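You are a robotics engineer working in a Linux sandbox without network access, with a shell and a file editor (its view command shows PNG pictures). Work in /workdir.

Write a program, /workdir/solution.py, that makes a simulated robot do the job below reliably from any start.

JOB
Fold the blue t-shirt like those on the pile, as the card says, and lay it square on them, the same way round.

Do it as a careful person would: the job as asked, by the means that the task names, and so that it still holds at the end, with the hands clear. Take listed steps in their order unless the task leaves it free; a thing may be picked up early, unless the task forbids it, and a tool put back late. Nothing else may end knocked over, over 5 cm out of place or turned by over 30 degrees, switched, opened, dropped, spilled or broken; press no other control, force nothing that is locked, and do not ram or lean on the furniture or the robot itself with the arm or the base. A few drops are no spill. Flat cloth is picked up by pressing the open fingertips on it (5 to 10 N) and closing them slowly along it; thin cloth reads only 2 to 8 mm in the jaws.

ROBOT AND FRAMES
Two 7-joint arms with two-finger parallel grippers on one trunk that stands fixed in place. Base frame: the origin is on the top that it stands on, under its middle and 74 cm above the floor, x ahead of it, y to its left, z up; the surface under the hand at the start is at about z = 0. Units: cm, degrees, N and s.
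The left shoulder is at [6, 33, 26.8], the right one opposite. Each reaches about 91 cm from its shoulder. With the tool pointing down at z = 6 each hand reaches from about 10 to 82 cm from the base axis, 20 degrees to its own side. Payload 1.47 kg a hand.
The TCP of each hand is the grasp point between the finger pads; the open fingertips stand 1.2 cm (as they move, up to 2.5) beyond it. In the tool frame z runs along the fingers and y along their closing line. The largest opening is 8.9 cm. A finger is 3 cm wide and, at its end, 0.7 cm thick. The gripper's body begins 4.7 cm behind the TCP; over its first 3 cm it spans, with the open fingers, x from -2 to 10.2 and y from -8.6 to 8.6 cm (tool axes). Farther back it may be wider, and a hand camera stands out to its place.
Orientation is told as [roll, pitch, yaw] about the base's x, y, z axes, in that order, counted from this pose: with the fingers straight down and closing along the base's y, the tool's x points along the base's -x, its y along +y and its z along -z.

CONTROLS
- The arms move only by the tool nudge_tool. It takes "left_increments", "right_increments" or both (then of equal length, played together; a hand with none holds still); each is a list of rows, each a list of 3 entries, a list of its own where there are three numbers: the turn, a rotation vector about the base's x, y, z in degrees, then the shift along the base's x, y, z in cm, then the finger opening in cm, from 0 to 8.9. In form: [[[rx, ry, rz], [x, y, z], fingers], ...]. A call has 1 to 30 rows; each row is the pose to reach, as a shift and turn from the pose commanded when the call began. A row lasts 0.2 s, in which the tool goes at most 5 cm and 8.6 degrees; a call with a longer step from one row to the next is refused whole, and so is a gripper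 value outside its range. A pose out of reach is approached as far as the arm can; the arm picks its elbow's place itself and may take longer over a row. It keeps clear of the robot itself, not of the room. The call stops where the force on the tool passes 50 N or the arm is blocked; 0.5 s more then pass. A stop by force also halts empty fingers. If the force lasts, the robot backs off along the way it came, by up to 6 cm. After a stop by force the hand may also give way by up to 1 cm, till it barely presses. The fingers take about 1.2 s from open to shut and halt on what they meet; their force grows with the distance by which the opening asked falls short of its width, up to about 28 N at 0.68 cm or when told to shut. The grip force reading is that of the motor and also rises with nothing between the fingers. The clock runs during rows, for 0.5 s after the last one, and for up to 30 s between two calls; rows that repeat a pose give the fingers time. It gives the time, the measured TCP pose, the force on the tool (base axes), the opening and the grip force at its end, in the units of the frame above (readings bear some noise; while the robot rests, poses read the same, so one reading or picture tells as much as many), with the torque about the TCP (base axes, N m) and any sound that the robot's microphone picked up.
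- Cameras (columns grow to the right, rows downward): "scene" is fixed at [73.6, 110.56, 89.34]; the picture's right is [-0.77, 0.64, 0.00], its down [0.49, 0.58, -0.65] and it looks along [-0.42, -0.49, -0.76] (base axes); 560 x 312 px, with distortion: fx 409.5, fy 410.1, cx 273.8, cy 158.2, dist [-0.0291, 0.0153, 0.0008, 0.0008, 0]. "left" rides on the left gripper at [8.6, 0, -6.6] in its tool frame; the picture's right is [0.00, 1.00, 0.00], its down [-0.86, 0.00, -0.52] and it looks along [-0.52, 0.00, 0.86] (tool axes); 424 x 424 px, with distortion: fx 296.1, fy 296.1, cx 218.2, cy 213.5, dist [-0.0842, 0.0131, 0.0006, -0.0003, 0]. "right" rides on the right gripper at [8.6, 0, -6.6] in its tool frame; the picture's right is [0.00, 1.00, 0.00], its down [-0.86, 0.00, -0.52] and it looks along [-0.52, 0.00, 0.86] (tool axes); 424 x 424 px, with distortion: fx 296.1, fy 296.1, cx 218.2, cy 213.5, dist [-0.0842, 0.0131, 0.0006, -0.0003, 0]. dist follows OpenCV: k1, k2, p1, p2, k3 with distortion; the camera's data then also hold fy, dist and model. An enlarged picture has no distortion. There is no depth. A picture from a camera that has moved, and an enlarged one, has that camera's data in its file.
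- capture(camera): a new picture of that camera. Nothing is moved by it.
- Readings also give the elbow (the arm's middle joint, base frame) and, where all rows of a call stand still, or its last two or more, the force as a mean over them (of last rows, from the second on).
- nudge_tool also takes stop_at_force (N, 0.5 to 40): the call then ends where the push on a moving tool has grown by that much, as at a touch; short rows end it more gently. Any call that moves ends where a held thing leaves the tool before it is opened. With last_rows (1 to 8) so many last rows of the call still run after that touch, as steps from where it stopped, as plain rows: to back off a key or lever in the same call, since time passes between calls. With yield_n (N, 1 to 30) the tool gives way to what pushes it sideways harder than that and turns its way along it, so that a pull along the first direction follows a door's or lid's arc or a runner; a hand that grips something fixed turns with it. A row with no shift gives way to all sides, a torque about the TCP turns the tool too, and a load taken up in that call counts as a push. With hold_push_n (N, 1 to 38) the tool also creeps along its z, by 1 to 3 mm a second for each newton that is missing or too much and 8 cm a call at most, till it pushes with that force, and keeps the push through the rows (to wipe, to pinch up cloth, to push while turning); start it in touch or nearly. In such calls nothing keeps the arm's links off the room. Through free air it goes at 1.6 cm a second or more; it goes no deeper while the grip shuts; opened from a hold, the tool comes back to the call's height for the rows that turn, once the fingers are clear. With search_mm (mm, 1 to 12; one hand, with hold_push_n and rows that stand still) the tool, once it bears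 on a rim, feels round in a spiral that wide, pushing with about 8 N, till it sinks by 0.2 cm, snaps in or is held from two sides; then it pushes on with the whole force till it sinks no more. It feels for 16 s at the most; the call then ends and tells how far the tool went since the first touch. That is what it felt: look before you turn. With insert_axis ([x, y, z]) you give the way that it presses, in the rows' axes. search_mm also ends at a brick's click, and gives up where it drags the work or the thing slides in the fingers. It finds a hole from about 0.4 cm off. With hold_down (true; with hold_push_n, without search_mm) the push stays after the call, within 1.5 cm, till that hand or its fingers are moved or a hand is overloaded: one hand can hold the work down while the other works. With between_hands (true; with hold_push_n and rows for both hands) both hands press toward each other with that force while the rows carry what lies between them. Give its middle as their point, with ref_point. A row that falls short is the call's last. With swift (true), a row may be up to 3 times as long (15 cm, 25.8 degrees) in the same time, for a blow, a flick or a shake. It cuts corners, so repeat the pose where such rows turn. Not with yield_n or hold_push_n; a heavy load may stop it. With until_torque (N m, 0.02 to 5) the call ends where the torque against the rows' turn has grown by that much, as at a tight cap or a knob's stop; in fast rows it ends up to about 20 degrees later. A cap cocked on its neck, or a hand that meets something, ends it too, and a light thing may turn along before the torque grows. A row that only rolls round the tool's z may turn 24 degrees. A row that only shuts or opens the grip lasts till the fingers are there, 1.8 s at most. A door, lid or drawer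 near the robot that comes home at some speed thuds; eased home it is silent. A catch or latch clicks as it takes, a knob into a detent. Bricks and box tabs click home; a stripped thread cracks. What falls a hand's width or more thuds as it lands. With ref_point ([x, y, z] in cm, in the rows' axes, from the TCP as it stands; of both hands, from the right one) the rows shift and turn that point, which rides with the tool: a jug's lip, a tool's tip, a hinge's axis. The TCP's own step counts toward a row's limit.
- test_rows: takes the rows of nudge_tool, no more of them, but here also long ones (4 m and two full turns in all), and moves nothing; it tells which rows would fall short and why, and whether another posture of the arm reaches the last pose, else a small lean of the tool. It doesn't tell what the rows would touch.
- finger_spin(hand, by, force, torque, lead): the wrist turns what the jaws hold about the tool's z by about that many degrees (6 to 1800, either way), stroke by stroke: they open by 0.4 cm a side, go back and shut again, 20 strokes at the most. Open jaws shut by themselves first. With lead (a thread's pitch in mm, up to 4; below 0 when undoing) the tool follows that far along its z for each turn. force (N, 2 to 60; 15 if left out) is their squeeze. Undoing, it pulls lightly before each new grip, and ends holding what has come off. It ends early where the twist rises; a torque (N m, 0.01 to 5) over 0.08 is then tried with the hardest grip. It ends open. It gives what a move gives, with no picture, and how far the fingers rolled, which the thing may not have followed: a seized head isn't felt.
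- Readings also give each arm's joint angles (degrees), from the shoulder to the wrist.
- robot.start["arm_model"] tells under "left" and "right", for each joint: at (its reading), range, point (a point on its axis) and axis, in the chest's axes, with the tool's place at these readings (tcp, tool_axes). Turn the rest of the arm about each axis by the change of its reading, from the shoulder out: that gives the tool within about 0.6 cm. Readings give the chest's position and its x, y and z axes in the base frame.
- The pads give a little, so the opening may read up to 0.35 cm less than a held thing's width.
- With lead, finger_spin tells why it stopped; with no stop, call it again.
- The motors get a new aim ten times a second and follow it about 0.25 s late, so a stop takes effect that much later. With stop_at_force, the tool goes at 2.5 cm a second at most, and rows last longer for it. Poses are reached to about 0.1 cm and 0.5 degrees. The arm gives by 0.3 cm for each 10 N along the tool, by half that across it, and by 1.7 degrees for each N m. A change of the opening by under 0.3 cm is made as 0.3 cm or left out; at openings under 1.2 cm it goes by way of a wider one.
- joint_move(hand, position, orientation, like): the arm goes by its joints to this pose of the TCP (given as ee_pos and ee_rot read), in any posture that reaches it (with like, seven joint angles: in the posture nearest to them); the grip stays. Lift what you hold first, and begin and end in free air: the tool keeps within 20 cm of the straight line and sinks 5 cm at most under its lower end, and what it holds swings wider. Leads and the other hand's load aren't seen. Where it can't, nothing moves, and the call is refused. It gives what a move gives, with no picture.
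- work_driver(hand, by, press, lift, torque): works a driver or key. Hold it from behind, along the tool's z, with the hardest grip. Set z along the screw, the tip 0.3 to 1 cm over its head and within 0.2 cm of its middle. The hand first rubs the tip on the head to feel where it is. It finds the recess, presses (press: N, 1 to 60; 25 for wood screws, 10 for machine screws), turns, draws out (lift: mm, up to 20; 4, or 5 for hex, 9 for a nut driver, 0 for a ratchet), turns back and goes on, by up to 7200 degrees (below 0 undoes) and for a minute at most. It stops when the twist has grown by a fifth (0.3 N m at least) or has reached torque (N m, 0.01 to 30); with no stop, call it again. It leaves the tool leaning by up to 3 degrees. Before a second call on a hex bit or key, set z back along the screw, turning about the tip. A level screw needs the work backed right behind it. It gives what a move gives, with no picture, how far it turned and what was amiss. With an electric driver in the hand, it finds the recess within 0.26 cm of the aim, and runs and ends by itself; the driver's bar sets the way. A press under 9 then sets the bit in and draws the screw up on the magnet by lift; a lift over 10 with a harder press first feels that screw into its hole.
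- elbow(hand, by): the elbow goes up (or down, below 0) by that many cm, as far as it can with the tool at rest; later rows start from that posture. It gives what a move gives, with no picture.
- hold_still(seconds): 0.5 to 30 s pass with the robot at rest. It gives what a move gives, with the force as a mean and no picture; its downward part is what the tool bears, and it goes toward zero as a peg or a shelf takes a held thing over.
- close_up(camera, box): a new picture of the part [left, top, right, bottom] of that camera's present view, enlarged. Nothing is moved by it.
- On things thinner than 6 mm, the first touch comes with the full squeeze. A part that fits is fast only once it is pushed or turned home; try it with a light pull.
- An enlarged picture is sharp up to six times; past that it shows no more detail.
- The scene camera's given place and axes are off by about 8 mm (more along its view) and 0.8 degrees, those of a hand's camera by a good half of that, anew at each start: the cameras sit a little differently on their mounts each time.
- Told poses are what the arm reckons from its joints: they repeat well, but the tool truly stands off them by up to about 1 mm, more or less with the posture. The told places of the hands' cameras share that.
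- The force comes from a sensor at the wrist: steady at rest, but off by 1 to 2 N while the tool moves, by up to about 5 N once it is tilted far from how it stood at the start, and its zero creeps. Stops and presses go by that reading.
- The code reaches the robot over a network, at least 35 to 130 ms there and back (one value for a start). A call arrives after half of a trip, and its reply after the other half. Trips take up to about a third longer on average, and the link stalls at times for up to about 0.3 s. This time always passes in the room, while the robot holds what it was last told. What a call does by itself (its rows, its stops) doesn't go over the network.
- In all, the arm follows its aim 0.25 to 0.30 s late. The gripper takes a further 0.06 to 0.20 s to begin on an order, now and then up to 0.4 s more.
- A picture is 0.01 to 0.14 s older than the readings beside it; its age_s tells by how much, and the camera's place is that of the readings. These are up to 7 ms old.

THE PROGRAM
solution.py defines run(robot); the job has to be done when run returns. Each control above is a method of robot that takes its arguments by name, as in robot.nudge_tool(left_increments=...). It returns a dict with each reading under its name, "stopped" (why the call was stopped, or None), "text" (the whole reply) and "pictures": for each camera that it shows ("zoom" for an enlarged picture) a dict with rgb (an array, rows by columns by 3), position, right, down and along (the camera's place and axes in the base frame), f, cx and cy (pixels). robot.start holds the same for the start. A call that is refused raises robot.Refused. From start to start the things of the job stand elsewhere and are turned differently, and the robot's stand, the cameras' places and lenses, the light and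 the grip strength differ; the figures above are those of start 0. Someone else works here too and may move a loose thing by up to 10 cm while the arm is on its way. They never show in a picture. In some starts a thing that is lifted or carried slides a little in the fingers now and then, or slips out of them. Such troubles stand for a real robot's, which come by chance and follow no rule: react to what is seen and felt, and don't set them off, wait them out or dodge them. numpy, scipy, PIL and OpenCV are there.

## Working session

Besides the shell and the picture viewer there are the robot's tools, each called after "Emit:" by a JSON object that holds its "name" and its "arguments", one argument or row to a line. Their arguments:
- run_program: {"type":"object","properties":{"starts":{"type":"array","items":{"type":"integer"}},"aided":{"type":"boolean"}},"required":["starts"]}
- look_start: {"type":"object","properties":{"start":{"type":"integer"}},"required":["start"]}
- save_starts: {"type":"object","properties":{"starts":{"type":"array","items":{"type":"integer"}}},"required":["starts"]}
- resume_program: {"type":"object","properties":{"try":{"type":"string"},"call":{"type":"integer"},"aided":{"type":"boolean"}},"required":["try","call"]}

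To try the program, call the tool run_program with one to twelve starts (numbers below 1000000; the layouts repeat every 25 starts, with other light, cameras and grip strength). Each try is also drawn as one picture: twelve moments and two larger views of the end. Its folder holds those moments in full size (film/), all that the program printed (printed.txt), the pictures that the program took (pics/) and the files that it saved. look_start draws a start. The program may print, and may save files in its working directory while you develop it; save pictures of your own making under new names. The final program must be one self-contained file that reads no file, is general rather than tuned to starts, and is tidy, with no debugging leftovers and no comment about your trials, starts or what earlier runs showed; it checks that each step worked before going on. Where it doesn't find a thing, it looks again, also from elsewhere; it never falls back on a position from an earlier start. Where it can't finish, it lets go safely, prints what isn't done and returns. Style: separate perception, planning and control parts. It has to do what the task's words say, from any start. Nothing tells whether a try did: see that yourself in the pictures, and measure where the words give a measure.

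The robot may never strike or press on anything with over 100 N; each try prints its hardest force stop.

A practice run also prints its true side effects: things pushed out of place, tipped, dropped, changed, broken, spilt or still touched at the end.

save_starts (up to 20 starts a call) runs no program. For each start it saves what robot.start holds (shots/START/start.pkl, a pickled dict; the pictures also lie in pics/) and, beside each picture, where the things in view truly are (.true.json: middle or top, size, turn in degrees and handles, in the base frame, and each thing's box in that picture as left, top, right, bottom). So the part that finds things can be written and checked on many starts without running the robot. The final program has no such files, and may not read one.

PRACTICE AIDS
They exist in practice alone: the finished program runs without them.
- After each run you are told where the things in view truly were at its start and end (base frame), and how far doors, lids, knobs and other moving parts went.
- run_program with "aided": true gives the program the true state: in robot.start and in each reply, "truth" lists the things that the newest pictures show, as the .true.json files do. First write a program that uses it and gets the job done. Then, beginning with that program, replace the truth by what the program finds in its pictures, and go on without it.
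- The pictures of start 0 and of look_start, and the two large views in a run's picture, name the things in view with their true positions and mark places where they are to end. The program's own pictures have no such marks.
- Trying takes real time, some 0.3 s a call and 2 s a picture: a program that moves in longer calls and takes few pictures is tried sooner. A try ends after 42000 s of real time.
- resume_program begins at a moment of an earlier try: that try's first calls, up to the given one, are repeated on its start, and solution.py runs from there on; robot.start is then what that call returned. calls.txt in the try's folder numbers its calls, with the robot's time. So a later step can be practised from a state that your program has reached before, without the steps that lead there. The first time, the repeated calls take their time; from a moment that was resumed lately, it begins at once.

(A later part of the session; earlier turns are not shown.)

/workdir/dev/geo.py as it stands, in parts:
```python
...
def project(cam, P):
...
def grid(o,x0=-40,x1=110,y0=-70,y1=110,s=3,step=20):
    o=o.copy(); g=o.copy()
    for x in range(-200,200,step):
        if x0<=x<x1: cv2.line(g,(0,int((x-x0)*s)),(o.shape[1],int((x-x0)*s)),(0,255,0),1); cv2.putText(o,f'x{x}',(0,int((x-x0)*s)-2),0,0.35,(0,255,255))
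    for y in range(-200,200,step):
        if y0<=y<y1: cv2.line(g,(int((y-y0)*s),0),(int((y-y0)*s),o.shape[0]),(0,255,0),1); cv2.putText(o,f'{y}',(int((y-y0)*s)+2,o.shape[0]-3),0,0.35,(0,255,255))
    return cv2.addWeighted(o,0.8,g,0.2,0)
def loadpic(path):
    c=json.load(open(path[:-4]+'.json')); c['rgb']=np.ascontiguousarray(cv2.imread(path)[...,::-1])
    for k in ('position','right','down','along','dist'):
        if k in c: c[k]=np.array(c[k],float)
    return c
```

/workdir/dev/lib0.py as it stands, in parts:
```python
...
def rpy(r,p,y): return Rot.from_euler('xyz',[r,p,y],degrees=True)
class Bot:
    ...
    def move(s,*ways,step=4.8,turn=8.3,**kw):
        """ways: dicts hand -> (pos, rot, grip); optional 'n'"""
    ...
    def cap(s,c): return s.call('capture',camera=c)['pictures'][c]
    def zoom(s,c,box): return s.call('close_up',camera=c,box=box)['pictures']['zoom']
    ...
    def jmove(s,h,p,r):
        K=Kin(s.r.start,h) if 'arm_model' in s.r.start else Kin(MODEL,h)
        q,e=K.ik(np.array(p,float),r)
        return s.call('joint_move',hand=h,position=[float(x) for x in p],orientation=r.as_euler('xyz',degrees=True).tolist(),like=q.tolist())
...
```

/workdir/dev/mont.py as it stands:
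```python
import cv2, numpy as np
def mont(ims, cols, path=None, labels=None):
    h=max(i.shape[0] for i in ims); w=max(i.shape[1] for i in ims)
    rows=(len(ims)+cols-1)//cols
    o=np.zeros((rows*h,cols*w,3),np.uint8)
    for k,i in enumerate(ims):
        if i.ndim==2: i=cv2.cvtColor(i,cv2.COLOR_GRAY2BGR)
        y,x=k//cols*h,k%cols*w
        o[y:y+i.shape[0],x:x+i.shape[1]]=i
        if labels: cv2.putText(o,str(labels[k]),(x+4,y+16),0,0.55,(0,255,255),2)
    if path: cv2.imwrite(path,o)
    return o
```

View /workdir/v/a.png

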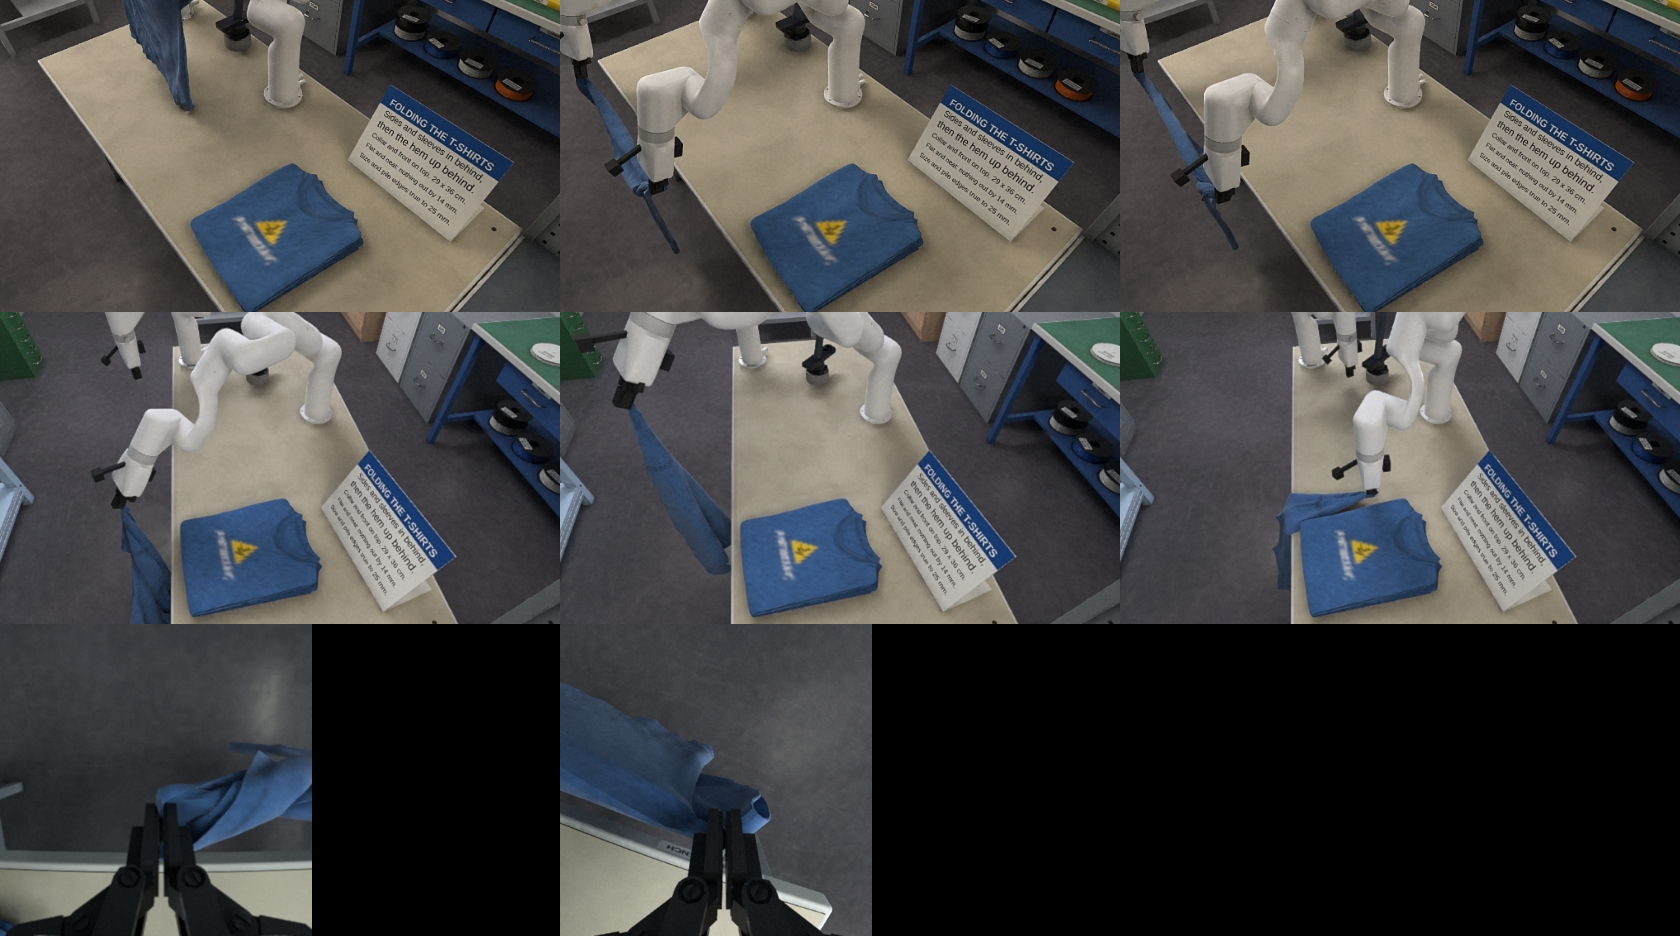

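```bash
cd /workdir
cat > dev/e2.py <<'E'
def run(robot):
    b=Bot(robot)
    b.jmove('right',[30,-8,50],rpy(0,31,180+45))
    b.jmove('left',[36,40,60],rpy(0,31,180+15))
    b.cap('left'); T=list(b.truth); b.cap('right'); T+=b.truth
    p=max([t for t in T if t['name'].startswith('folded')],key=lambda t:t['centre'][2])
    d=np.array(p['centre'][:2])-[6,33]; r=np.linalg.norm(d); d/=r
    rr=min(r-20,50)
    b.move({'left':([*(d*max(rr,26)+[6,33]),42],rpy(0,31,180+np.degrees(np.arctan2(d[1],d[0]))),None)})
    b.cap('left'); b.zoom('left',[110,60,320,270])
    json.dump(dict(truth=T+b.truth),open('info.json','w'))
E
cat dev/lib0.py dev/e2.py > solution.py
```

```text
(no output)
```

Emit:
{"name": "run_program", "arguments": {
  "starts": [0,3,8,10,13,15,18,19,22,23,36,31],
  "aided": true
}}

```text
start 0: the program crashed; ended at 7 s after 4 calls; force stops 0; side effects: none; picture: runs/007_start0/film.png
truly, at the start (base frame, cm): blue t-shirt middle [33.4, 38.8, 4.3], its own corners (two of the hem, then the upper outer ends) [[37.2, 39.0, 0.3], [40.5, 34.8, 0.2], [27.5, 32.5, 0.1], [27.4, 50.9, 0.1]], the middle of its top edge [33.6, 39.3, 0.9], 13% lying open; folded blue t-shirt middle [39.8, 71.0, 2.9], turned 85.0 degrees; folded blue t-shirt middle [38.2, 72.4, 0.9], turned 83.0 degrees
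truly, at the end (base frame, cm): blue t-shirt middle [33.4, 38.8, 4.3], its own corners (two of the hem, then the upper outer ends) [[37.2, 39.0, 0.3], [40.5, 34.8, 0.2], [27.5, 32.5, 0.1], [27.4, 50.9, 0.1]], the middle of its top edge [33.6, 39.3, 0.9], 13% lying open
Traceback (most recent call last):
  File "solution.py", line 94, in run
    p=max([t for t in T if t['name'].startswith('folded')],key=lambda t:t['centre'][2])
ValueError: max() iterable argument is empty

start 3: the program crashed; ended at 8 s after 4 calls; force stops 0; side effects: none; picture: runs/007_start3/film.png
truly, at the start (base frame, cm): blue t-shirt middle [40.8, 15.6, 4.3], its own corners (two of the hem, then the upper outer ends) [[44.0, 13.6, 0.3], [44.2, 8.2, 0.2], [32.2, 14.0, 0.1], [43.0, 28.9, 0.1]], the middle of its top edge [41.3, 15.9, 0.9], 13% lying open; folding card middle [52.9, 70.4, 10.7], turned 44.0 degrees
truly, at the end (base frame, cm): blue t-shirt middle [40.8, 15.6, 4.3], its own corners (two of the hem, then the upper outer ends) [[44.0, 13.6, 0.3], [44.2, 8.2, 0.2], [32.2, 14.0, 0.1], [43.0, 28.9, 0.1]], the middle of its top edge [41.3, 15.9, 0.9], 13% lying open
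Traceback (most recent call last):
  File "solution.py", line 94, in run
    p=max([t for t in T if t['name'].startswith('folded')],key=lambda t:t['centre'][2])
ValueError: max() iterable argument is empty

start 8: the program crashed; ended at 8 s after 4 calls; force stops 0; side effects: none; picture: runs/007_start8/film.png
truly, at the start (base frame, cm): blue t-shirt middle [37.7, 9.1, 4.3], its own corners (two of the hem, then the upper outer ends) [[40.8, 7.0, 0.3], [41.0, 1.7, 0.2], [29.1, 7.5, 0.1], [40.0, 22.3, 0.1]], the middle of its top edge [38.1, 9.3, 0.9], 13% lying open; folded blue t-shirt middle [55.5, 31.5, 2.9], turned 48.0 degrees; folded blue t-shirt middle [54.5, 33.0, 0.9], turned 46.0 degrees; folding card middle [39.9, 62.4, 10.7], turned 46.0 degrees
truly, at the end (base frame, cm): blue t-shirt middle [37.7, 9.1, 4.3], its own corners (two of the hem, then the upper outer ends) [[40.8, 7.0, 0.3], [41.0, 1.7, 0.2], [29.1, 7.5, 0.1], [40.0, 22.3, 0.1]], the middle of its top edge [38.1, 9.3, 0.9], 13% lying open
Traceback (most recent call last):
  File "solution.py", line 94, in run
    p=max([t for t in T if t['name'].startswith('folded')],key=lambda t:t['centre'][2])
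ValueError: max() iterable argument is empty

start 10: the program crashed; ended at 7 s after 4 calls; force stops 0; side effects: none; picture: runs/007_start10/film.png
truly, at the start (base frame, cm): blue t-shirt middle [23.8, 4.9, 4.3], its own corners (two of the hem, then the upper outer ends) [[26.2, 2.0, 0.3], [24.8, -3.2, 0.2], [15.1, 5.9, 0.1], [29.9, 16.9, 0.1]], the middle of its top edge [24.3, 5.0, 0.9], 13% lying open; folded blue t-shirt middle [51.8, 23.5, 2.9], turned 46.0 degrees; folded blue t-shirt middle [51.0, 25.2, 0.9], turned 43.0 degrees; folding card middle [33.1, 51.6, 10.7], turned 50.0 degrees
truly, at the end (base frame, cm): blue t-shirt middle [23.8, 4.9, 4.3], its own corners (two of the hem, then the upper outer ends) [[26.2, 2.0, 0.3], [24.8, -3.2, 0.2], [15.1, 5.9, 0.1], [29.9, 16.9, 0.1]], the middle of its top edge [24.3, 5.0, 0.9], 13% lying open
Traceback (most recent call last):
  File "solution.py", line 94, in run
    p=max([t for t in T if t['name'].startswith('folded')],key=lambda t:t['centre'][2])
ValueError: max() iterable argument is empty

start 13: the program crashed; ended at 8 s after 4 calls; force stops 0; side effects: none; picture: runs/007_start13/film.png
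truly, at the start (base frame, cm): blue t-shirt middle [23.1, 12.2, 4.3], its own corners (two of the hem, then the upper outer ends) [[26.0, 9.7, 0.2], [25.2, 4.4, 0.2], [14.4, 12.1, 0.1], [27.7, 24.9, 0.1]], the middle of its top edge [23.7, 12.4, 0.9], 13% lying open; folding card middle [32.1, 62.2, 10.7], turned 40.0 degrees; folded blue t-shirt middle [55.2, 37.7, 2.9], turned 51.0 degrees; folded blue t-shirt middle [54.0, 38.9, 0.9], turned 48.0 degrees
truly, at the end (base frame, cm): blue t-shirt middle [23.1, 12.2, 4.3], its own corners (two of the hem, then the upper outer ends) [[26.0, 9.7, 0.2], [25.2, 4.4, 0.2], [14.4, 12.1, 0.1], [27.7, 24.9, 0.1]], the middle of its top edge [23.7, 12.4, 0.9], 13% lying open
Traceback (most recent call last):
  File "solution.py", line 94, in run
    p=max([t for t in T if t['name'].startswith('folded')],key=lambda t:t['centre'][2])
ValueError: max() iterable argument is empty

start 15: the program crashed; ended at 7 s after 4 calls; force stops 0; side effects: none; picture: runs/007_start15/film.png
truly, at the start (base frame, cm): blue t-shirt middle [31.5, 22.6, 4.3], its own corners (two of the hem, then the upper outer ends) [[35.2, 22.5, 0.3], [38.2, 18.1, 0.2], [25.1, 16.6, 0.1], [26.3, 35.0, 0.1]], the middle of its top edge [31.7, 23.1, 0.9], 13% lying open; folded blue t-shirt middle [27.6, 55.9, 2.9], turned 89.0 degrees; folded blue t-shirt middle [25.9, 56.8, 0.9], turned 87.0 degrees
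truly, at the end (base frame, cm): blue t-shirt middle [31.5, 22.6, 4.3], its own corners (two of the hem, then the upper outer ends) [[35.2, 22.5, 0.3], [38.2, 18.1, 0.2], [25.1, 16.6, 0.1], [26.3, 35.0, 0.1]], the middle of its top edge [31.7, 23.1, 0.9], 13% lying open
Traceback (most recent call last):
  File "solution.py", line 94, in run
    p=max([t for t in T if t['name'].startswith('folded')],key=lambda t:t['centre'][2])
ValueError: max() iterable argument is empty

start 18: the program crashed; ended at 8 s after 4 calls; force stops 0; side effects: none; picture: runs/007_start18/film.png
truly, at the start (base frame, cm): blue t-shirt middle [44.4, 13.6, 4.3], its own corners (two of the hem, then the upper outer ends) [[47.2, 11.1, 0.4], [46.6, 5.7, 0.2], [35.7, 13.3, 0.1], [48.7, 26.4, 0.1]], the middle of its top edge [44.9, 13.8, 0.9], 14% lying open; folding card middle [44.6, 62.7, 10.7], turned 48.0 degrees; folded blue t-shirt middle [69.4, 41.0, 2.9], turned 44.0 degrees
truly, at the end (base frame, cm): blue t-shirt middle [44.4, 13.6, 4.3], its own corners (two of the hem, then the upper outer ends) [[47.2, 11.1, 0.4], [46.6, 5.7, 0.2], [35.7, 13.3, 0.1], [48.7, 26.4, 0.1]], the middle of its top edge [44.9, 13.8, 0.9], 14% lying open
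Traceback (most recent call last):
  File "solution.py", line 94, in run
    p=max([t for t in T if t['name'].startswith('folded')],key=lambda t:t['centre'][2])
ValueError: max() iterable argument is empty

start 19: the program crashed; ended at 7 s after 4 calls; force stops 0; side effects: none; picture: runs/007_start19/film.png
truly, at the start (base frame, cm): blue t-shirt middle [36.5, 19.7, 4.3], its own corners (two of the hem, then the upper outer ends) [[39.0, 16.9, 0.3], [37.6, 11.7, 0.2], [27.9, 20.6, 0.1], [42.5, 31.8, 0.1]], the middle of its top edge [37.1, 19.9, 0.9], 13% lying open; folded blue t-shirt middle [68.3, 51.5, 2.9], turned 47.0 degrees; folded blue t-shirt middle [67.4, 53.2, 0.9], turned 44.0 degrees; folding card middle [47.3, 79.3, 10.7], turned 46.0 degrees
truly, at the end (base frame, cm): blue t-shirt middle [36.5, 19.7, 4.3], its own corners (two of the hem, then the upper outer ends) [[39.0, 16.9, 0.3], [37.6, 11.7, 0.2], [27.9, 20.6, 0.1], [42.5, 31.8, 0.1]], the middle of its top edge [37.1, 19.9, 0.9], 13% lying open
Traceback (most recent call last):
  File "solution.py", line 94, in run
    p=max([t for t in T if t['name'].startswith('folded')],key=lambda t:t['centre'][2])
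ValueError: max() iterable argument is empty

start 22: the program crashed; ended at 8 s after 4 calls; force stops 0; side effects: none; picture: runs/007_start22/film.png
truly, at the start (base frame, cm): blue t-shirt middle [39.9, 8.0, 4.3], its own corners (two of the hem, then the upper outer ends) [[42.4, 5.1, 0.3], [40.9, -0.1, 0.2], [31.3, 9.0, 0.1], [46.0, 20.0, 0.1]], the middle of its top edge [40.5, 8.1, 0.9], 13% lying open; folded blue t-shirt middle [64.7, 37.1, 2.9], turned 54.0 degrees; folded blue t-shirt middle [63.3, 37.9, 0.9], turned 52.0 degrees; folding card middle [46.5, 65.5, 10.7], turned 45.0 degrees
truly, at the end (base frame, cm): blue t-shirt middle [39.9, 8.0, 4.3], its own corners (two of the hem, then the upper outer ends) [[42.4, 5.1, 0.3], [40.9, -0.1, 0.2], [31.3, 9.0, 0.1], [46.0, 20.0, 0.1]], the middle of its top edge [40.5, 8.1, 0.9], 13% lying open
Traceback (most recent call last):
  File "solution.py", line 94, in run
    p=max([t for t in T if t['name'].startswith('folded')],key=lambda t:t['centre'][2])
ValueError: max() iterable argument is empty

start 23: the program crashed; ended at 8 s after 4 calls; force stops 0; side effects: none; picture: runs/007_start23/film.png
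truly, at the start (base frame, cm): blue t-shirt middle [34.0, 16.5, 4.3], its own corners (two of the hem, then the upper outer ends) [[37.5, 17.9, 0.3], [42.0, 15.0, 0.2], [30.4, 8.5, 0.1], [24.4, 26.0, 0.1]], the middle of its top edge [34.0, 17.0, 0.9], 13% lying open; folded blue t-shirt middle [34.7, 48.0, 2.9], turned 94.0 degrees; folded blue t-shirt middle [33.0, 48.3, 0.9], turned 92.0 degrees
truly, at the end (base frame, cm): blue t-shirt middle [34.0, 16.5, 4.3], its own corners (two of the hem, then the upper outer ends) [[37.5, 17.9, 0.3], [42.0, 15.0, 0.2], [30.4, 8.5, 0.1], [24.4, 26.0, 0.1]], the middle of its top edge [34.0, 17.0, 0.9], 13% lying open
Traceback (most recent call last):
  File "solution.py", line 94, in run
    p=max([t for t in T if t['name'].startswith('folded')],key=lambda t:t['centre'][2])
ValueError: max() iterable argument is empty

start 36: the program crashed; ended at 7 s after 4 calls; force stops 0; side effects: none; picture: runs/007_start36/film.png
truly, at the start (base frame, cm): blue t-shirt middle [31.3, 28.4, 4.3], its own corners (two of the hem, then the upper outer ends) [[35.0, 29.0, 0.3], [38.7, 25.1, 0.2], [25.9, 21.5, 0.1], [24.2, 39.8, 0.1]], the middle of its top edge [31.4, 28.9, 0.9], 13% lying open; folded blue t-shirt middle [28.7, 64.9, 2.9], turned 90.0 degrees; folded blue t-shirt middle [27.0, 65.7, 0.9], turned 87.0 degrees
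truly, at the end (base frame, cm): blue t-shirt middle [31.3, 28.4, 4.3], its own corners (two of the hem, then the upper outer ends) [[35.0, 29.0, 0.3], [38.7, 25.1, 0.2], [25.9, 21.5, 0.1], [24.2, 39.8, 0.1]], the middle of its top edge [31.4, 28.9, 0.9], 13% lying open
Traceback (most recent call last):
  File "solution.py", line 94, in run
    p=max([t for t in T if t['name'].startswith('folded')],key=lambda t:t['centre'][2])
ValueError: max() iterable argument is empty

start 31: the program crashed; ended at 8 s after 4 calls; force stops 0; side effects: none; picture: runs/007_start31/film.png
truly, at the start (base frame, cm): blue t-shirt middle [23.1, 7.8, 4.3], its own corners (two of the hem, then the upper outer ends) [[25.6, 5.0, 0.3], [24.2, -0.2, 0.2], [14.4, 8.7, 0.1], [29.0, 20.0, 0.1]], the middle of its top edge [23.6, 8.0, 0.9], 13% lying open; folded blue t-shirt middle [51.2, 28.9, 2.9], turned 48.0 degrees; folded blue t-shirt middle [50.3, 30.4, 0.9], turned 45.0 degrees; folding card middle [26.0, 57.7, 10.7], turned 49.0 degrees
truly, at the end (base frame, cm): blue t-shirt middle [23.1, 7.8, 4.3], its own corners (two of the hem, then the upper outer ends) [[25.6, 5.0, 0.3], [24.2, -0.2, 0.2], [14.4, 8.7, 0.1], [29.0, 20.0, 0.1]], the middle of its top edge [23.6, 8.0, 0.9], 13% lying open
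Traceback (most recent call last):
  File "solution.py", line 94, in run
    p=max([t for t in T if t['name'].startswith('folded')],key=lambda t:t['centre'][2])
ValueError: max() iterable argument is empty
```

```bash
cd /workdir; python -c "
import sys,glob; sys.path.insert(0,'dev')
from mont import *; from geo import *
ims=[]
for i in (8,15,18):
    P=f'runs/007_start{i}/pics/'
    ims+=[cv2.imread(f) for f in sorted(glob.glob(P+'*.png'))[3:]]
mont(ims,4,'v/a.png')
"
```

```text
(no output)
```

View /workdir/v/a.png

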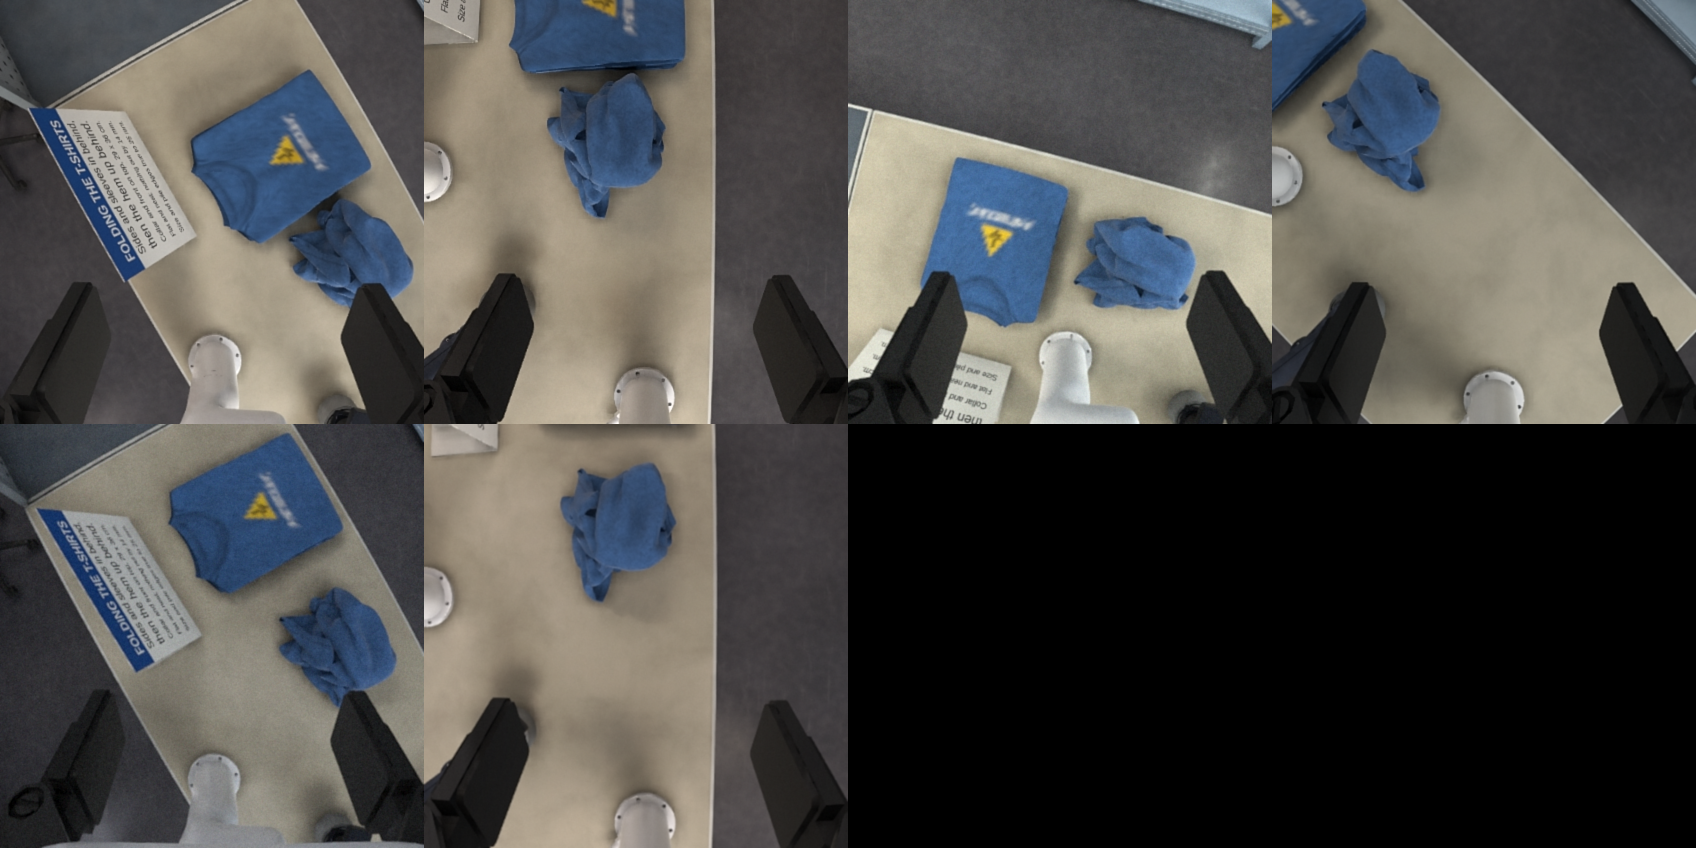

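```bash
cd /workdir; cat > dev/p1.py <<'E'
import sys,glob; sys.path.insert(0,'dev')
from mont import *; from geo import *
def piletruth(i):
    T=[t for c in ('scene','left','right') for t in json.load(open(f'shots/{i%25}/pics/000_{c}.true.json'))['things'] if t['name'].startswith('folded')]
    return sorted(T,key=lambda t:-t['centre'][2])
if __name__=='__main__':
  ims=[]
  for i in (0,8,10,13,15,18,19,22,23,36,31):
    cam=loadpic(sorted(glob.glob(f'runs/007_start{i}/pics/*left.png'))[-1])
    t=piletruth(i)[0]; a=np.radians(t['yaw']-90); ex=np.array([np.cos(a),np.sin(a),0]); ey=np.array([-ex[1],ex[0],0])
    X,Y=np.meshgrid(np.arange(-25,25,.125),np.arange(-20,20,.125),indexing='ij')
    uv=project(cam,X[...,None]*ex+Y[...,None]*ey+[*t['centre'][:2],3.9]).astype(np.float32)
    o=cv2.remap(cam['rgb'][...,::-1].copy(),uv[...,0],uv[...,1],cv2.INTER_LINEAR); ims.append(o)
    f=o.astype(float); y=(f[...,2]>1.8*f[...,0])&(abs(X)<15)&(abs(Y)<10)
    print(i,X[y].mean().round(2),Y[y].mean().round(2),y.sum()/64,o[120,160],o[10,5],o[y].mean(0).round())
  ims.append(grid(np.mean(ims,0).astype(np.uint8),-25,25,-20,20,8,5))
  mont(ims,4,'v/a.png')
E
python dev/p1.py
```

```text
0 2.42 -0.67 19.75 [104  69  41] [117 133 132] [ 46. 120. 134.]
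8 2.29 -0.71 21.71875 [122  84  55] [144 165 176] [ 51. 132. 158.]
10 1.64 -0.5 19.640625 [127  81  51] [149 163 166] [ 64. 157. 180.]
13 2.38 0.29 22.296875 [91 63 39] [117 139 145] [ 41. 115. 135.]
15 2.75 -0.56 21.171875 [152 105  65] [178 193 194] [ 66. 173. 200.]
18 2.07 -0.88 19.3125 [109  69  44] [135 139 137] [ 50. 125. 144.]
19 1.18 0.21 20.171875 [114  73  48] [140 152 161] [ 58. 143. 169.]
22 2.37 -0.06 21.859375 [117  81  52] [137 158 165] [ 53. 142. 167.]
23 2.01 -0.64 20.65625 [119  80  53] [128 144 153] [ 51. 134. 160.]
36 2.27 -0.48 23.15625 [129  94  65] [102 128 148] [ 61. 158. 199.]
31 1.68 0.11 20.625 [103  72  45] [114 135 142] [ 50. 131. 154.]
```

View /workdir/v/a.png

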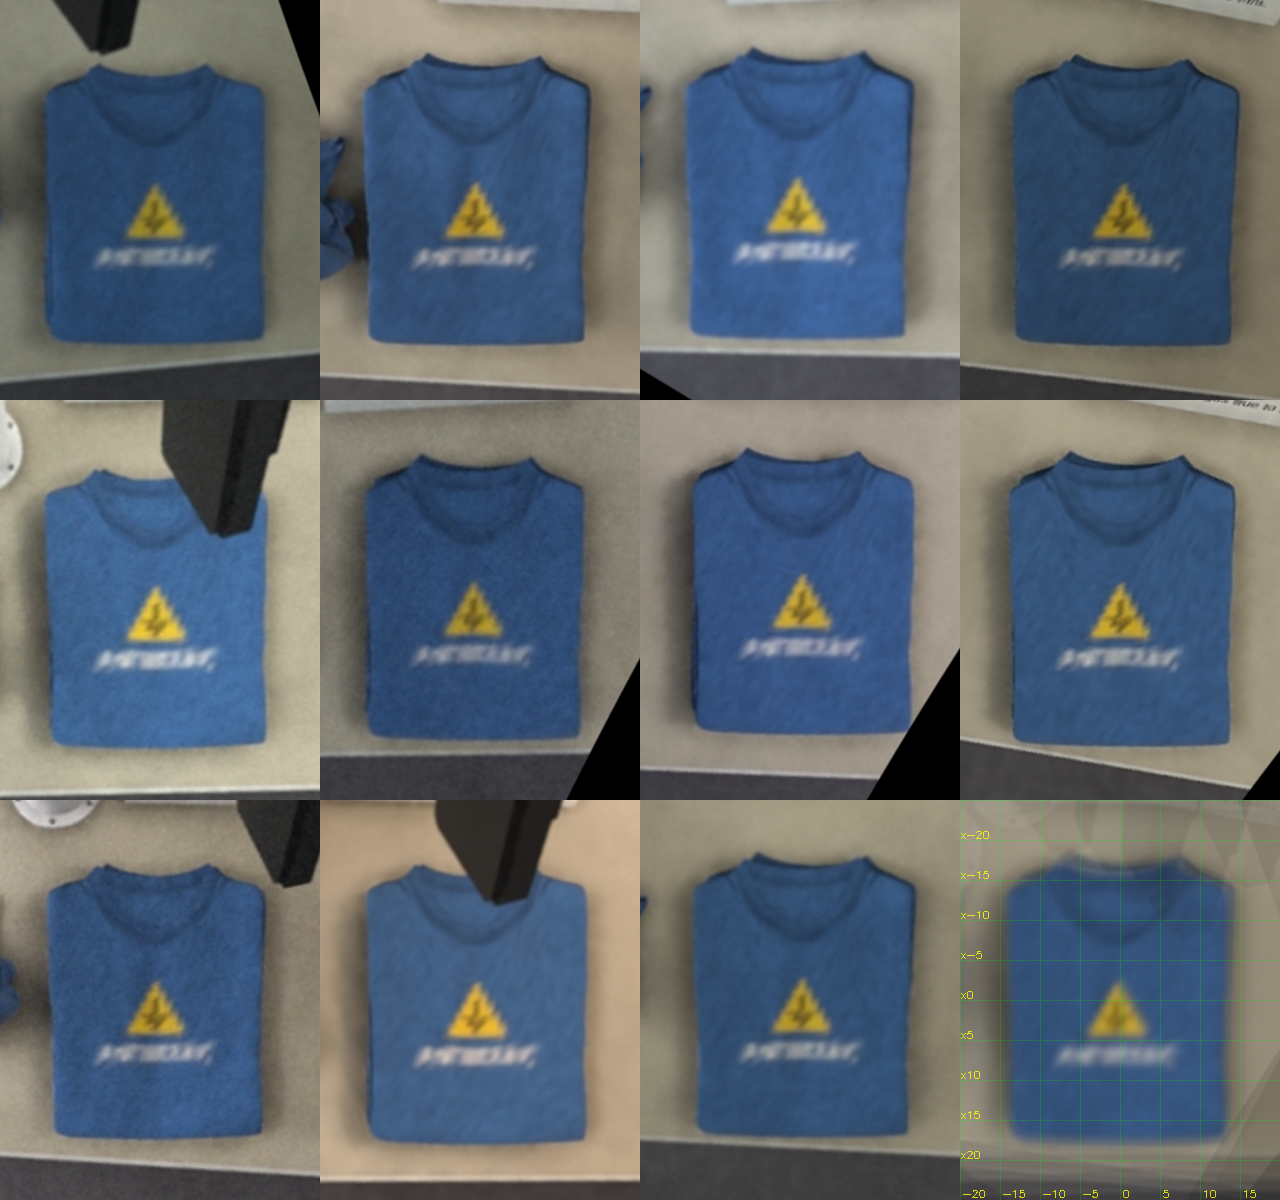

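```bash
cd /workdir
mkdir -p src; cat > src/a_base.py <<'E'
import numpy as np
import cv2
from scipy import ndimage
from scipy.spatial.transform import Rotation

HANDS = ("left", "right")
UP = np.array([0.0, 0.0, 1.0])
PILE_TOP = 3.9
PILE_HALF = np.array([18.0, 14.0])
PRINT_ON_PILE = np.array([2.1, -0.3])


class Trouble(Exception):
    """A step did not work."""


def unit(v):
    v = np.asarray(v, float)
    return v / (np.linalg.norm(v) + 1e-9)


def heading(degrees):
    return np.array([np.cos(np.radians(degrees)), np.sin(np.radians(degrees))])


def bearing(v):
    return float(np.degrees(np.arctan2(v[1], v[0])))


def wrap(degrees, period=360.0):
    return (degrees + period / 2) % period - period / 2


def at(xy, z):
    return np.array([xy[0], xy[1], z], float)


def spin(degrees):
    return Rotation.from_euler("z", degrees, degrees=True)


class Placement:
    """A place and a turn in the table's plane."""

    def __init__(self, origin, angle):
        self.origin = np.asarray(origin, float)
        self.angle = float(angle)
        self.axes = np.array([heading(angle), heading(angle + 90)])

    def outer(self, points):
        return np.asarray(points, float) @ self.axes + self.origin

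    def inner(self, points):
        return (np.asarray(points, float) - self.origin) @ self.axes.T


# ---------------------------------------------------------------- perception

class Picture:
    """A camera picture with its geometry, turned into the working frame."""

    def __init__(self, data, to_frame):
        self.rgb = np.ascontiguousarray(data["rgb"])
        self.position = to_frame.apply(np.array(data["position"], float))
        self.axes = to_frame.apply(np.array([data["right"], data["down"], data["along"]], float))
        self.focal = np.array([data["f"], data.get("fy", data["f"])], float)
        self.centre = np.array([data["cx"], data["cy"]], float)
        self.dist = np.array(data.get("dist", np.zeros(5)), float)

    def project(self, points):
        seen = (np.asarray(points, float) - self.position) @ self.axes.T
        depth = np.maximum(seen[..., 2], 1e-3)
        x, y = seen[..., 0] / depth, seen[..., 1] / depth
        r2 = np.minimum(x * x + y * y, 2.0)
        k1, k2, p1, p2, k3 = self.dist
        gain = 1 + r2 * (k1 + r2 * (k2 + r2 * k3))
        bent = np.stack([x * gain + 2 * p1 * x * y + p2 * (r2 + 2 * x * x),
                         y * gain + p1 * (r2 + 2 * y * y) + 2 * p2 * x * y], -1)
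        return np.where((r2 < 2.0)[..., None], bent * self.focal + self.centre, -1e4)

    def colours(self, points):
        """Colours at a grid of points; black where the picture does not show them."""
        pixels = self.project(points).astype(np.float32)
        return cv2.remap(self.rgb, pixels[..., 0], pixels[..., 1], cv2.INTER_LINEAR).astype(np.float32)


def lattice(x_range, y_range, step):
    xs, ys = np.arange(*x_range, step), np.arange(*y_range, step)
    return np.stack(np.meshgrid(xs, ys, indexing="ij"), -1)


def raised(xy, z):
    return np.concatenate([xy, np.broadcast_to(z, xy.shape[:-1])[..., None]], -1)


def blueness(rgb):
    return (rgb[..., 2] - rgb[..., 0]) / (rgb[..., 2] + rgb[..., 0] + 12.0)


def is_blue(rgb):
    return blueness(rgb) > 0.19


def is_yellow(rgb):
    return (blueness(rgb) < -0.3) & (rgb[..., 1] > 0.65 * rgb[..., 0])


def robust_line(t, values, tolerance=0.4):
    """Slope, offset and inlier count of the line that most of the samples lie on."""
    t, values = np.asarray(t, float), np.asarray(values, float)
    if len(t) < 8:
        return 0.0, 0.0, 0
    picks = np.linspace(0, len(t) - 1, min(len(t), 16)).astype(int)
    best = np.zeros(len(t), bool)
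    for i in picks:
        for j in picks[picks > i]:
            slope = (values[j] - values[i]) / (t[j] - t[i] + 1e-9)
            near = abs(values - values[i] - slope * (t - t[i])) < tolerance
            if near.sum() > best.sum():
                best = near
    slope, offset = np.polyfit(t[best], values[best], 1)
    return slope, offset, int(best.sum())


def find_prints(rgb, xy, step):
    """Chest prints in a top view: origin on the yellow sign, x toward the lettering under it."""
    blue = is_blue(rgb)
    labels, count = ndimage.label(ndimage.binary_closing(is_yellow(rgb), iterations=2))
    prints = []
    for index in range(1, count + 1):
        sign = labels == index
        if not 12 < sign.sum() * step ** 2 < 45:
            continue
        middle = xy[sign].mean(0)
        distance = np.linalg.norm(xy - middle, axis=-1)
        ring = (distance > 5) & (distance < 10)
        if blue[ring].mean() < 0.6:
            continue
        cloth = np.median(rgb[ring & blue], axis=0)
        pale = (distance < 10.5) & (rgb[..., 0] > 1.6 * cloth[0]) & (rgb[..., 2] > 1.05 * cloth[2])
        if pale.sum() * step ** 2 < 8:
            continue
        letters = xy[pale]
        normal = np.linalg.eigh(np.cov(letters.T))[1][:, 0]
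        prints.append(Placement(middle, bearing(normal * np.sign(normal @ (letters.mean(0) - middle)))))
    return prints


def side_of(picture, frame, outward, span, reach, height):
    """Turn and distance of a straight side of something blue, going outward from the frame's origin."""
    side = Placement(frame.origin, frame.angle + outward)
    grid = lattice(reach, span, 0.15)
    rgb = picture.colours(raised(side.outer(grid), height))
    bare = ~is_blue(rgb)
    first = bare.argmax(0)
    good = bare.any(0) & (first > 0)
    slope, offset, count = robust_line(grid[0, good, 1], grid[first[good], 0, 0], 0.3)
    return -np.degrees(np.arctan(slope)), offset, count / grid.shape[1]


def find_pile(picture):
    """The top shirt of the pile: origin in its middle, x from the collar to the fold."""
    xy = lattice((-20, 110), (-70, 110), 0.3)
    for mark in find_prints(picture.colours(raised(xy, PILE_TOP)), xy, 0.3):
        rough = Placement(mark.outer(-PRINT_ON_PILE), mark.angle)
        sides = [side_of(picture, rough, 90, (-14, 10), (10, 19), PILE_TOP),
                 side_of(picture, rough, -90, (-10, 14), (10, 19), PILE_TOP),
                 side_of(picture, rough, 0, (-11, 11), (13, 22), PILE_TOP)]
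        turns = [turn for turn, _, share in sides if share > 0.5]
        if len(turns) >= 2:
            mark = Placement(mark.origin, mark.angle + np.mean(turns))
            return Placement(mark.outer(-PRINT_ON_PILE), mark.angle)
    return None


def find_edge(picture, pile):
    """The table's edge that runs past the pile's fold: origin on it, x pointing off the table."""
    grid = lattice((5, 45), (-70, 25), 0.25)
    rgb = cv2.GaussianBlur(picture.colours(raised(pile.outer(grid), 0.0)), (0, 0), 1.0)
    light = rgb.sum(-1)
    usable = ndimage.binary_erosion((light > 0) & ~is_blue(rgb), iterations=5)
    drop = np.where(usable[4:-4], (light[:-8] - light[8:]) / (light[:-8] + light[8:] + 1), 0)
    steep = np.where(drop > 0.22, light[3:-5] - light[5:-3], 0)
    good = steep.max(0) > 0
    slope, offset, count = robust_line(grid[0, good, 1], grid[steep.argmax(0)[good] + 4, 0, 0])
    if count < 60:
        return None
    return Placement(pile.outer([offset, 0]), pile.angle - np.degrees(np.arctan(slope)))

E
cat > src/c_control.py <<'E'

# ------------------------------------------------------------------- control

class Aim:
    """Where a hand's shut fingertips go; yaw is the side that its camera stands out to."""

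    def __init__(self, tip=None, yaw=None, opening=None, pitch=None):
        self.tip = None if tip is None else np.asarray(tip, float)
        self.yaw, self.opening, self.pitch = yaw, opening, pitch

    def after(self, last):
        return Aim(*[getattr(last, name) if getattr(self, name) is None else getattr(self, name)
                     for name in ("tip", "yaw", "opening", "pitch")])

    def toward(self, other, share):
        return Aim(*[(1 - share) * getattr(self, name) + share * getattr(other, name)
                     for name in ("tip", "yaw", "opening", "pitch")])


class Arms:
    """Both arms, moved by their fingertips in the working frame."""

    FINGER = 2.5
    HAND_LENGTH = 27.2
    WRIST_OFFSET = 7.6
    WRIST_RANGE = (19.0, 62.5)
    TRUNK_CLEARANCE = 15.0
    WIDE = 8.9

    def __init__(self, robot):
        self.robot = robot
        self.state = robot.start
        self.model = robot.start["arm_model"]
        self.aims = {}
        self.set_frame(0.0)

    def set_frame(self, angle):
        for aim in self.aims.values():
            aim.tip = spin(self.angle - angle).apply(aim.tip)
            aim.yaw += self.angle - angle
        self.angle = angle
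        self.to_base = spin(angle)
        chest = np.array(self.state["chest position"])
        self.shoulders = {hand: spin(-angle).apply(chest + self.model[hand]["point"][0]) for hand in HANDS}

    def call(self, name, **arguments):
        try:
            reply = getattr(self.robot, name)(**arguments)
        except self.robot.Refused as refusal:
            raise Trouble(f"{name} was refused: {refusal}")
        if "left_ee_pos" in reply:
            self.state = reply
        return reply

    def picture(self, camera):
        return Picture(self.call("capture", camera=camera)["pictures"][camera], self.to_base.inv())

    def close_up(self, camera, box):
        reply = self.call("close_up", camera=camera, box=[int(v) for v in box])
        return Picture(reply["pictures"]["zoom"], self.to_base.inv())

    def measured(self, hand):
        return (np.array(self.state[hand + "_ee_pos"], float),
                Rotation.from_euler("xyz", self.state[hand + "_ee_rot"], degrees=True))

    def tip(self, hand):
        position, turn = self.measured(hand)
        return self.to_base.inv().apply(position - self.FINGER * turn.apply(UP))

    def force(self, hand):
        return self.to_base.inv().apply(self.state[hand + "_wrist_force"])

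    def holds(self, hand):
        return 0.09 < self.state[hand + "_opening"] < 3.0

    def azimuth(self, hand, xy):
        return bearing(self.to_base.apply(at(xy, 0) - self.shoulders[hand])) - self.angle

    def leaning(self, hand, aim):
        """The hand's turn: as asked, but leaning as far as the arm's reach and the trunk demand."""
        turn = spin(aim.yaw + 180) * Rotation.from_euler("y", aim.pitch, degrees=True)
        ahead = at(heading(-self.angle), 0)
        crowding = np.clip((self.TRUNK_CLEARANCE - aim.tip @ ahead) / self.HAND_LENGTH, 0, 0.7)
        turn = Rotation.from_rotvec(np.cross(UP, ahead) * np.arcsin(crowding)) * turn
        offset = aim.tip - self.shoulders[hand]
        hinge = np.cross(unit(at(offset, 0)), UP)
        angles = np.radians(np.arange(-40, 110, 0.5))
        backs = Rotation.from_rotvec(angles[:, None] * hinge).apply(turn.apply(UP))
        wrists = offset + self.HAND_LENGTH * backs + self.WRIST_OFFSET * np.cross(hinge, backs)
        stretch = np.linalg.norm(wrists, axis=1)
        excess = np.maximum(0, np.maximum(self.WRIST_RANGE[0] - stretch, stretch - self.WRIST_RANGE[1]))
        excess += np.maximum(0, 12.0 - wrists @ unit(at(offset, 0)))
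        return Rotation.from_rotvec(angles[np.argmin(excess + 5.0 * abs(angles))] * hinge) * turn

    def pose(self, hand, aim):
        turn = self.to_base * self.leaning(hand, aim)
        return self.to_base.apply(aim.tip) + self.FINGER * turn.apply(UP), turn

    def swing(self, hand, aim):
        """Take an empty hand there by its joints, elbow up and wrist in the middle of its range."""
        position, turn = self.pose(hand, aim)
        sense = np.sign(self.model[hand]["axis"][0][2])
        azimuth = self.azimuth(hand, aim.tip)
        like = [sense * (azimuth + self.angle), -15, 0, 90, 0, 80, sense * wrap(azimuth - aim.yaw)]
        self.call("joint_move", hand=hand, position=position.tolist(),
                  orientation=turn.as_euler("xyz", degrees=True).tolist(), like=[float(q) for q in like])
        self.aims[hand] = aim

    def leg(self, starts, goals, speed, least_rows):
        """Poses from the starts to the goals, one a row, within the limits of a row."""
        longest = max(np.linalg.norm(goals[hand].tip - starts[hand].tip) for hand in goals)
        count = max(least_rows, int(np.ceil(longest / (0.2 * speed))))

        def poses(share):
            aims = {hand: starts[hand].toward(goals[hand], share) for hand in goals}
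            return {hand: (*self.pose(hand, aim), aim.opening) for hand, aim in aims.items()}

        rows, last = [], poses(0.0)
        for index in range(1, count + 1):
            following = poses(index / count)
            turns = {hand: (following[hand][1] * last[hand][1].inv()).as_rotvec() for hand in goals}
            parts = int(np.ceil(max(max(np.linalg.norm(following[hand][0] - last[hand][0]) / 4.8,
                                        np.degrees(np.linalg.norm(turns[hand])) / 8.0, 0.1) for hand in goals)))
            for share in np.arange(1, parts + 1) / parts:
                rows.append({hand: ((1 - share) * last[hand][0] + share * following[hand][0],
                                    Rotation.from_rotvec(share * turns[hand]) * last[hand][1],
                                    following[hand][2]) for hand in goals})
            last = following
        return rows

    def move(self, *stations, **options):
        """Go through the stations: dicts of an Aim for each hand that moves, with speed (cm/s) or rows."""
        hands = [hand for hand in HANDS if any(hand in station for station in stations)]
        aims, rows = {hand: self.aims[hand] for hand in hands}, []
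        for station in stations:
            goals = {hand: station.get(hand, Aim()).after(aims[hand]) for hand in hands}
            rows += self.leg(aims, goals, station.get("speed", 22.0), station.get("rows", 1))
            aims = goals
        origins = {hand: self.measured(hand) for hand in hands}
        rows = self.lead_in(origins, rows[0]) + rows
        for first in range(0, len(rows), 30):
            batch = rows[first:first + 30]
            increments = {hand + "_increments": [
                [(row[hand][1] * origins[hand][1].inv()).as_rotvec(degrees=True).tolist(),
                 (row[hand][0] - origins[hand][0]).tolist(), float(np.clip(row[hand][2], 0, self.WIDE))]
                for row in batch] for hand in hands}
            stopped = self.call("nudge_tool", **increments, **options)["stopped"]
            origins = batch[-1]
            if stopped:
                break
        for hand in hands:
            astray = stopped or np.linalg.norm(self.tip(hand) - aims[hand].tip) > 1.5
            self.aims[hand] = Aim(self.tip(hand)).after(aims[hand]) if astray else aims[hand]
        return stopped

    @staticmethod
    def lead_in(origins, row):
        """Rows that bridge the gap if the hands stand too far from the first row."""
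        turns = {hand: (row[hand][1] * turn.inv()).as_rotvec() for hand, (_, turn) in origins.items()}
        parts = int(np.ceil(max(max(np.linalg.norm(row[hand][0] - origins[hand][0]) / 4.98,
                                    np.degrees(np.linalg.norm(turns[hand])) / 8.55) for hand in origins)))
        return [{hand: (position + (row[hand][0] - position) * index / parts,
                        Rotation.from_rotvec(turns[hand] * index / parts) * turn, row[hand][2])
                 for hand, (position, turn) in origins.items()} for index in range(1, parts)]

E
cat > dev/dbg.py <<'E'

# ---- development only
import time, pickle, json, os, traceback
np.set_printoptions(precision=1,suppress=True,linewidth=200)
def log(*a): print(*a,file=open('log.txt','a'))
_call=Arms.call
def _dcall(s,name,**k):
    t=time.time(); s.n=getattr(s,'n',0)+1
    try: r=_call(s,name,**k)
    except Trouble as e:
        log(f'#{s.n} REFUSED',e); raise
    for th in r.get('truth') or []:
        if th['name']=='blue t-shirt': s.T=th
    if name in('capture','close_up'):
        log(f"#{s.n} {name} {k.get('camera')}")
    else:
        extra=[l for l in r['text'].split('\n') if 'reach' in l or 'short' in l or 'sound' in l or 'heard' in l]
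        log(f"#{s.n} {name[:5]} real {time.time()-t:.0f} t={s.state['clock']}",*[f"| {h[0]} {s.tip(h)} F{s.force(h)} o{s.state[h+'_opening']} q{[int(q) for q in s.state[h+'_joint angles']]}" for h in HANDS if h+'_increments' in k or k.get('hand')==h],(r.get('stopped') or '')[:110],*extra)
    s.hist=getattr(s,'hist',{}); s.hist[s.n]=None
    return r
Arms.call=_dcall
def truth(arms,tag=''):
    T=getattr(arms,'T',None)
    if T is None: return None
    P=arms.to_base.inv().apply(np.array(T['own_corners']+[T['neck']]))
    log('TRUTH',tag,*P,'open',T['lies_open'],'top',T['top_z'],{k:v for k,v in T.items() if k not in('name','centre','corners','top_z','own_corners','lies_open','neck','box')})
    return P
def snap(tag,pic):
    n=len([f for f in os.listdir('.') if f.startswith('snap')])
    pickle.dump({**pic.__dict__},open(f'snap{n:02d}_{tag}.pkl','wb'))
E
cat > dev/t1.py <<'E'
import sys,glob,time; sys.path[:0]=['dev','src']
from a_base import *; from geo import loadpic; from p1 import piletruth
for i in (0,3,8,10,13,15,18,19,22,23,36,31):
    pic=Picture(loadpic(sorted(glob.glob(f'runs/007_start{i}/pics/*left.png'))[-1]),spin(0))
    t=time.time(); p=find_pile(pic); e=p and find_edge(pic,p); T=piletruth(i)
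    F=Placement([0,0],e.angle)
    print(i,T and ((p.origin-T[0]['centre'][:2]).round(1),round(p.angle+90-T[0]['yaw'],1)),'ang',round(e.angle,1),'Xe',F.inner(e.origin)[0].round(1),'pile',F.inner(p.origin).round(1),round(p.angle-e.angle,1),round(time.time()-t,2))
E
python dev/t1.py
```

```text
0 (array([ 0.3, -0.4]), -0.1) ang 0.3 Xe 62.3 pile [40.4 70.4] -5.4 0.07
3 [] ang -44.8 Xe 42.3 pile [20.8 79.6] 1.7 0.06
8 (array([-0.1, -0.4]), -0.0) ang -45.1 Xe 42.3 pile [17.1 61.2] 3.1 0.06
10 (array([-0.5,  0.2]), -0.2) ang -45.2 Xe 41.5 pile [19.4 53.1] 1.0 0.06
13 (array([0.6, 0.3]), -0.8) ang -45.6 Xe 36.6 pile [11.9 66.4] 5.8 0.06
15 (array([ 0.6, -0.3]), 0.7) ang 0.2 Xe 52.6 pile [28.5 55.5] -0.6 0.06
18 (array([-0.4, -0.4]), -0.6) ang -45.4 Xe 41.3 pile [19.6 77.6] -1.3 0.06
19 (array([-0.3,  1. ]), -0.9) ang -45.3 Xe 35.5 pile [10.5 85.3] 1.4 0.05
22 (array([0.4, 0. ]), -0.4) ang -45.7 Xe 41.6 pile [18.8 72.5] 9.4 0.04
23 (array([-0.1, -0.4]), 0.5) ang 0.4 Xe 56.7 pile [34.9 47.4] 4.1 0.05
36 (array([ 0.2, -0.2]), -0.2) ang 0.2 Xe 52.2 pile [29.1 64.7] -0.4 0.05
31 (array([-0. ,  0.6]), -0.3) ang -45.0 Xe 36.4 pile [15.4 57. ] 2.6 0.05
```

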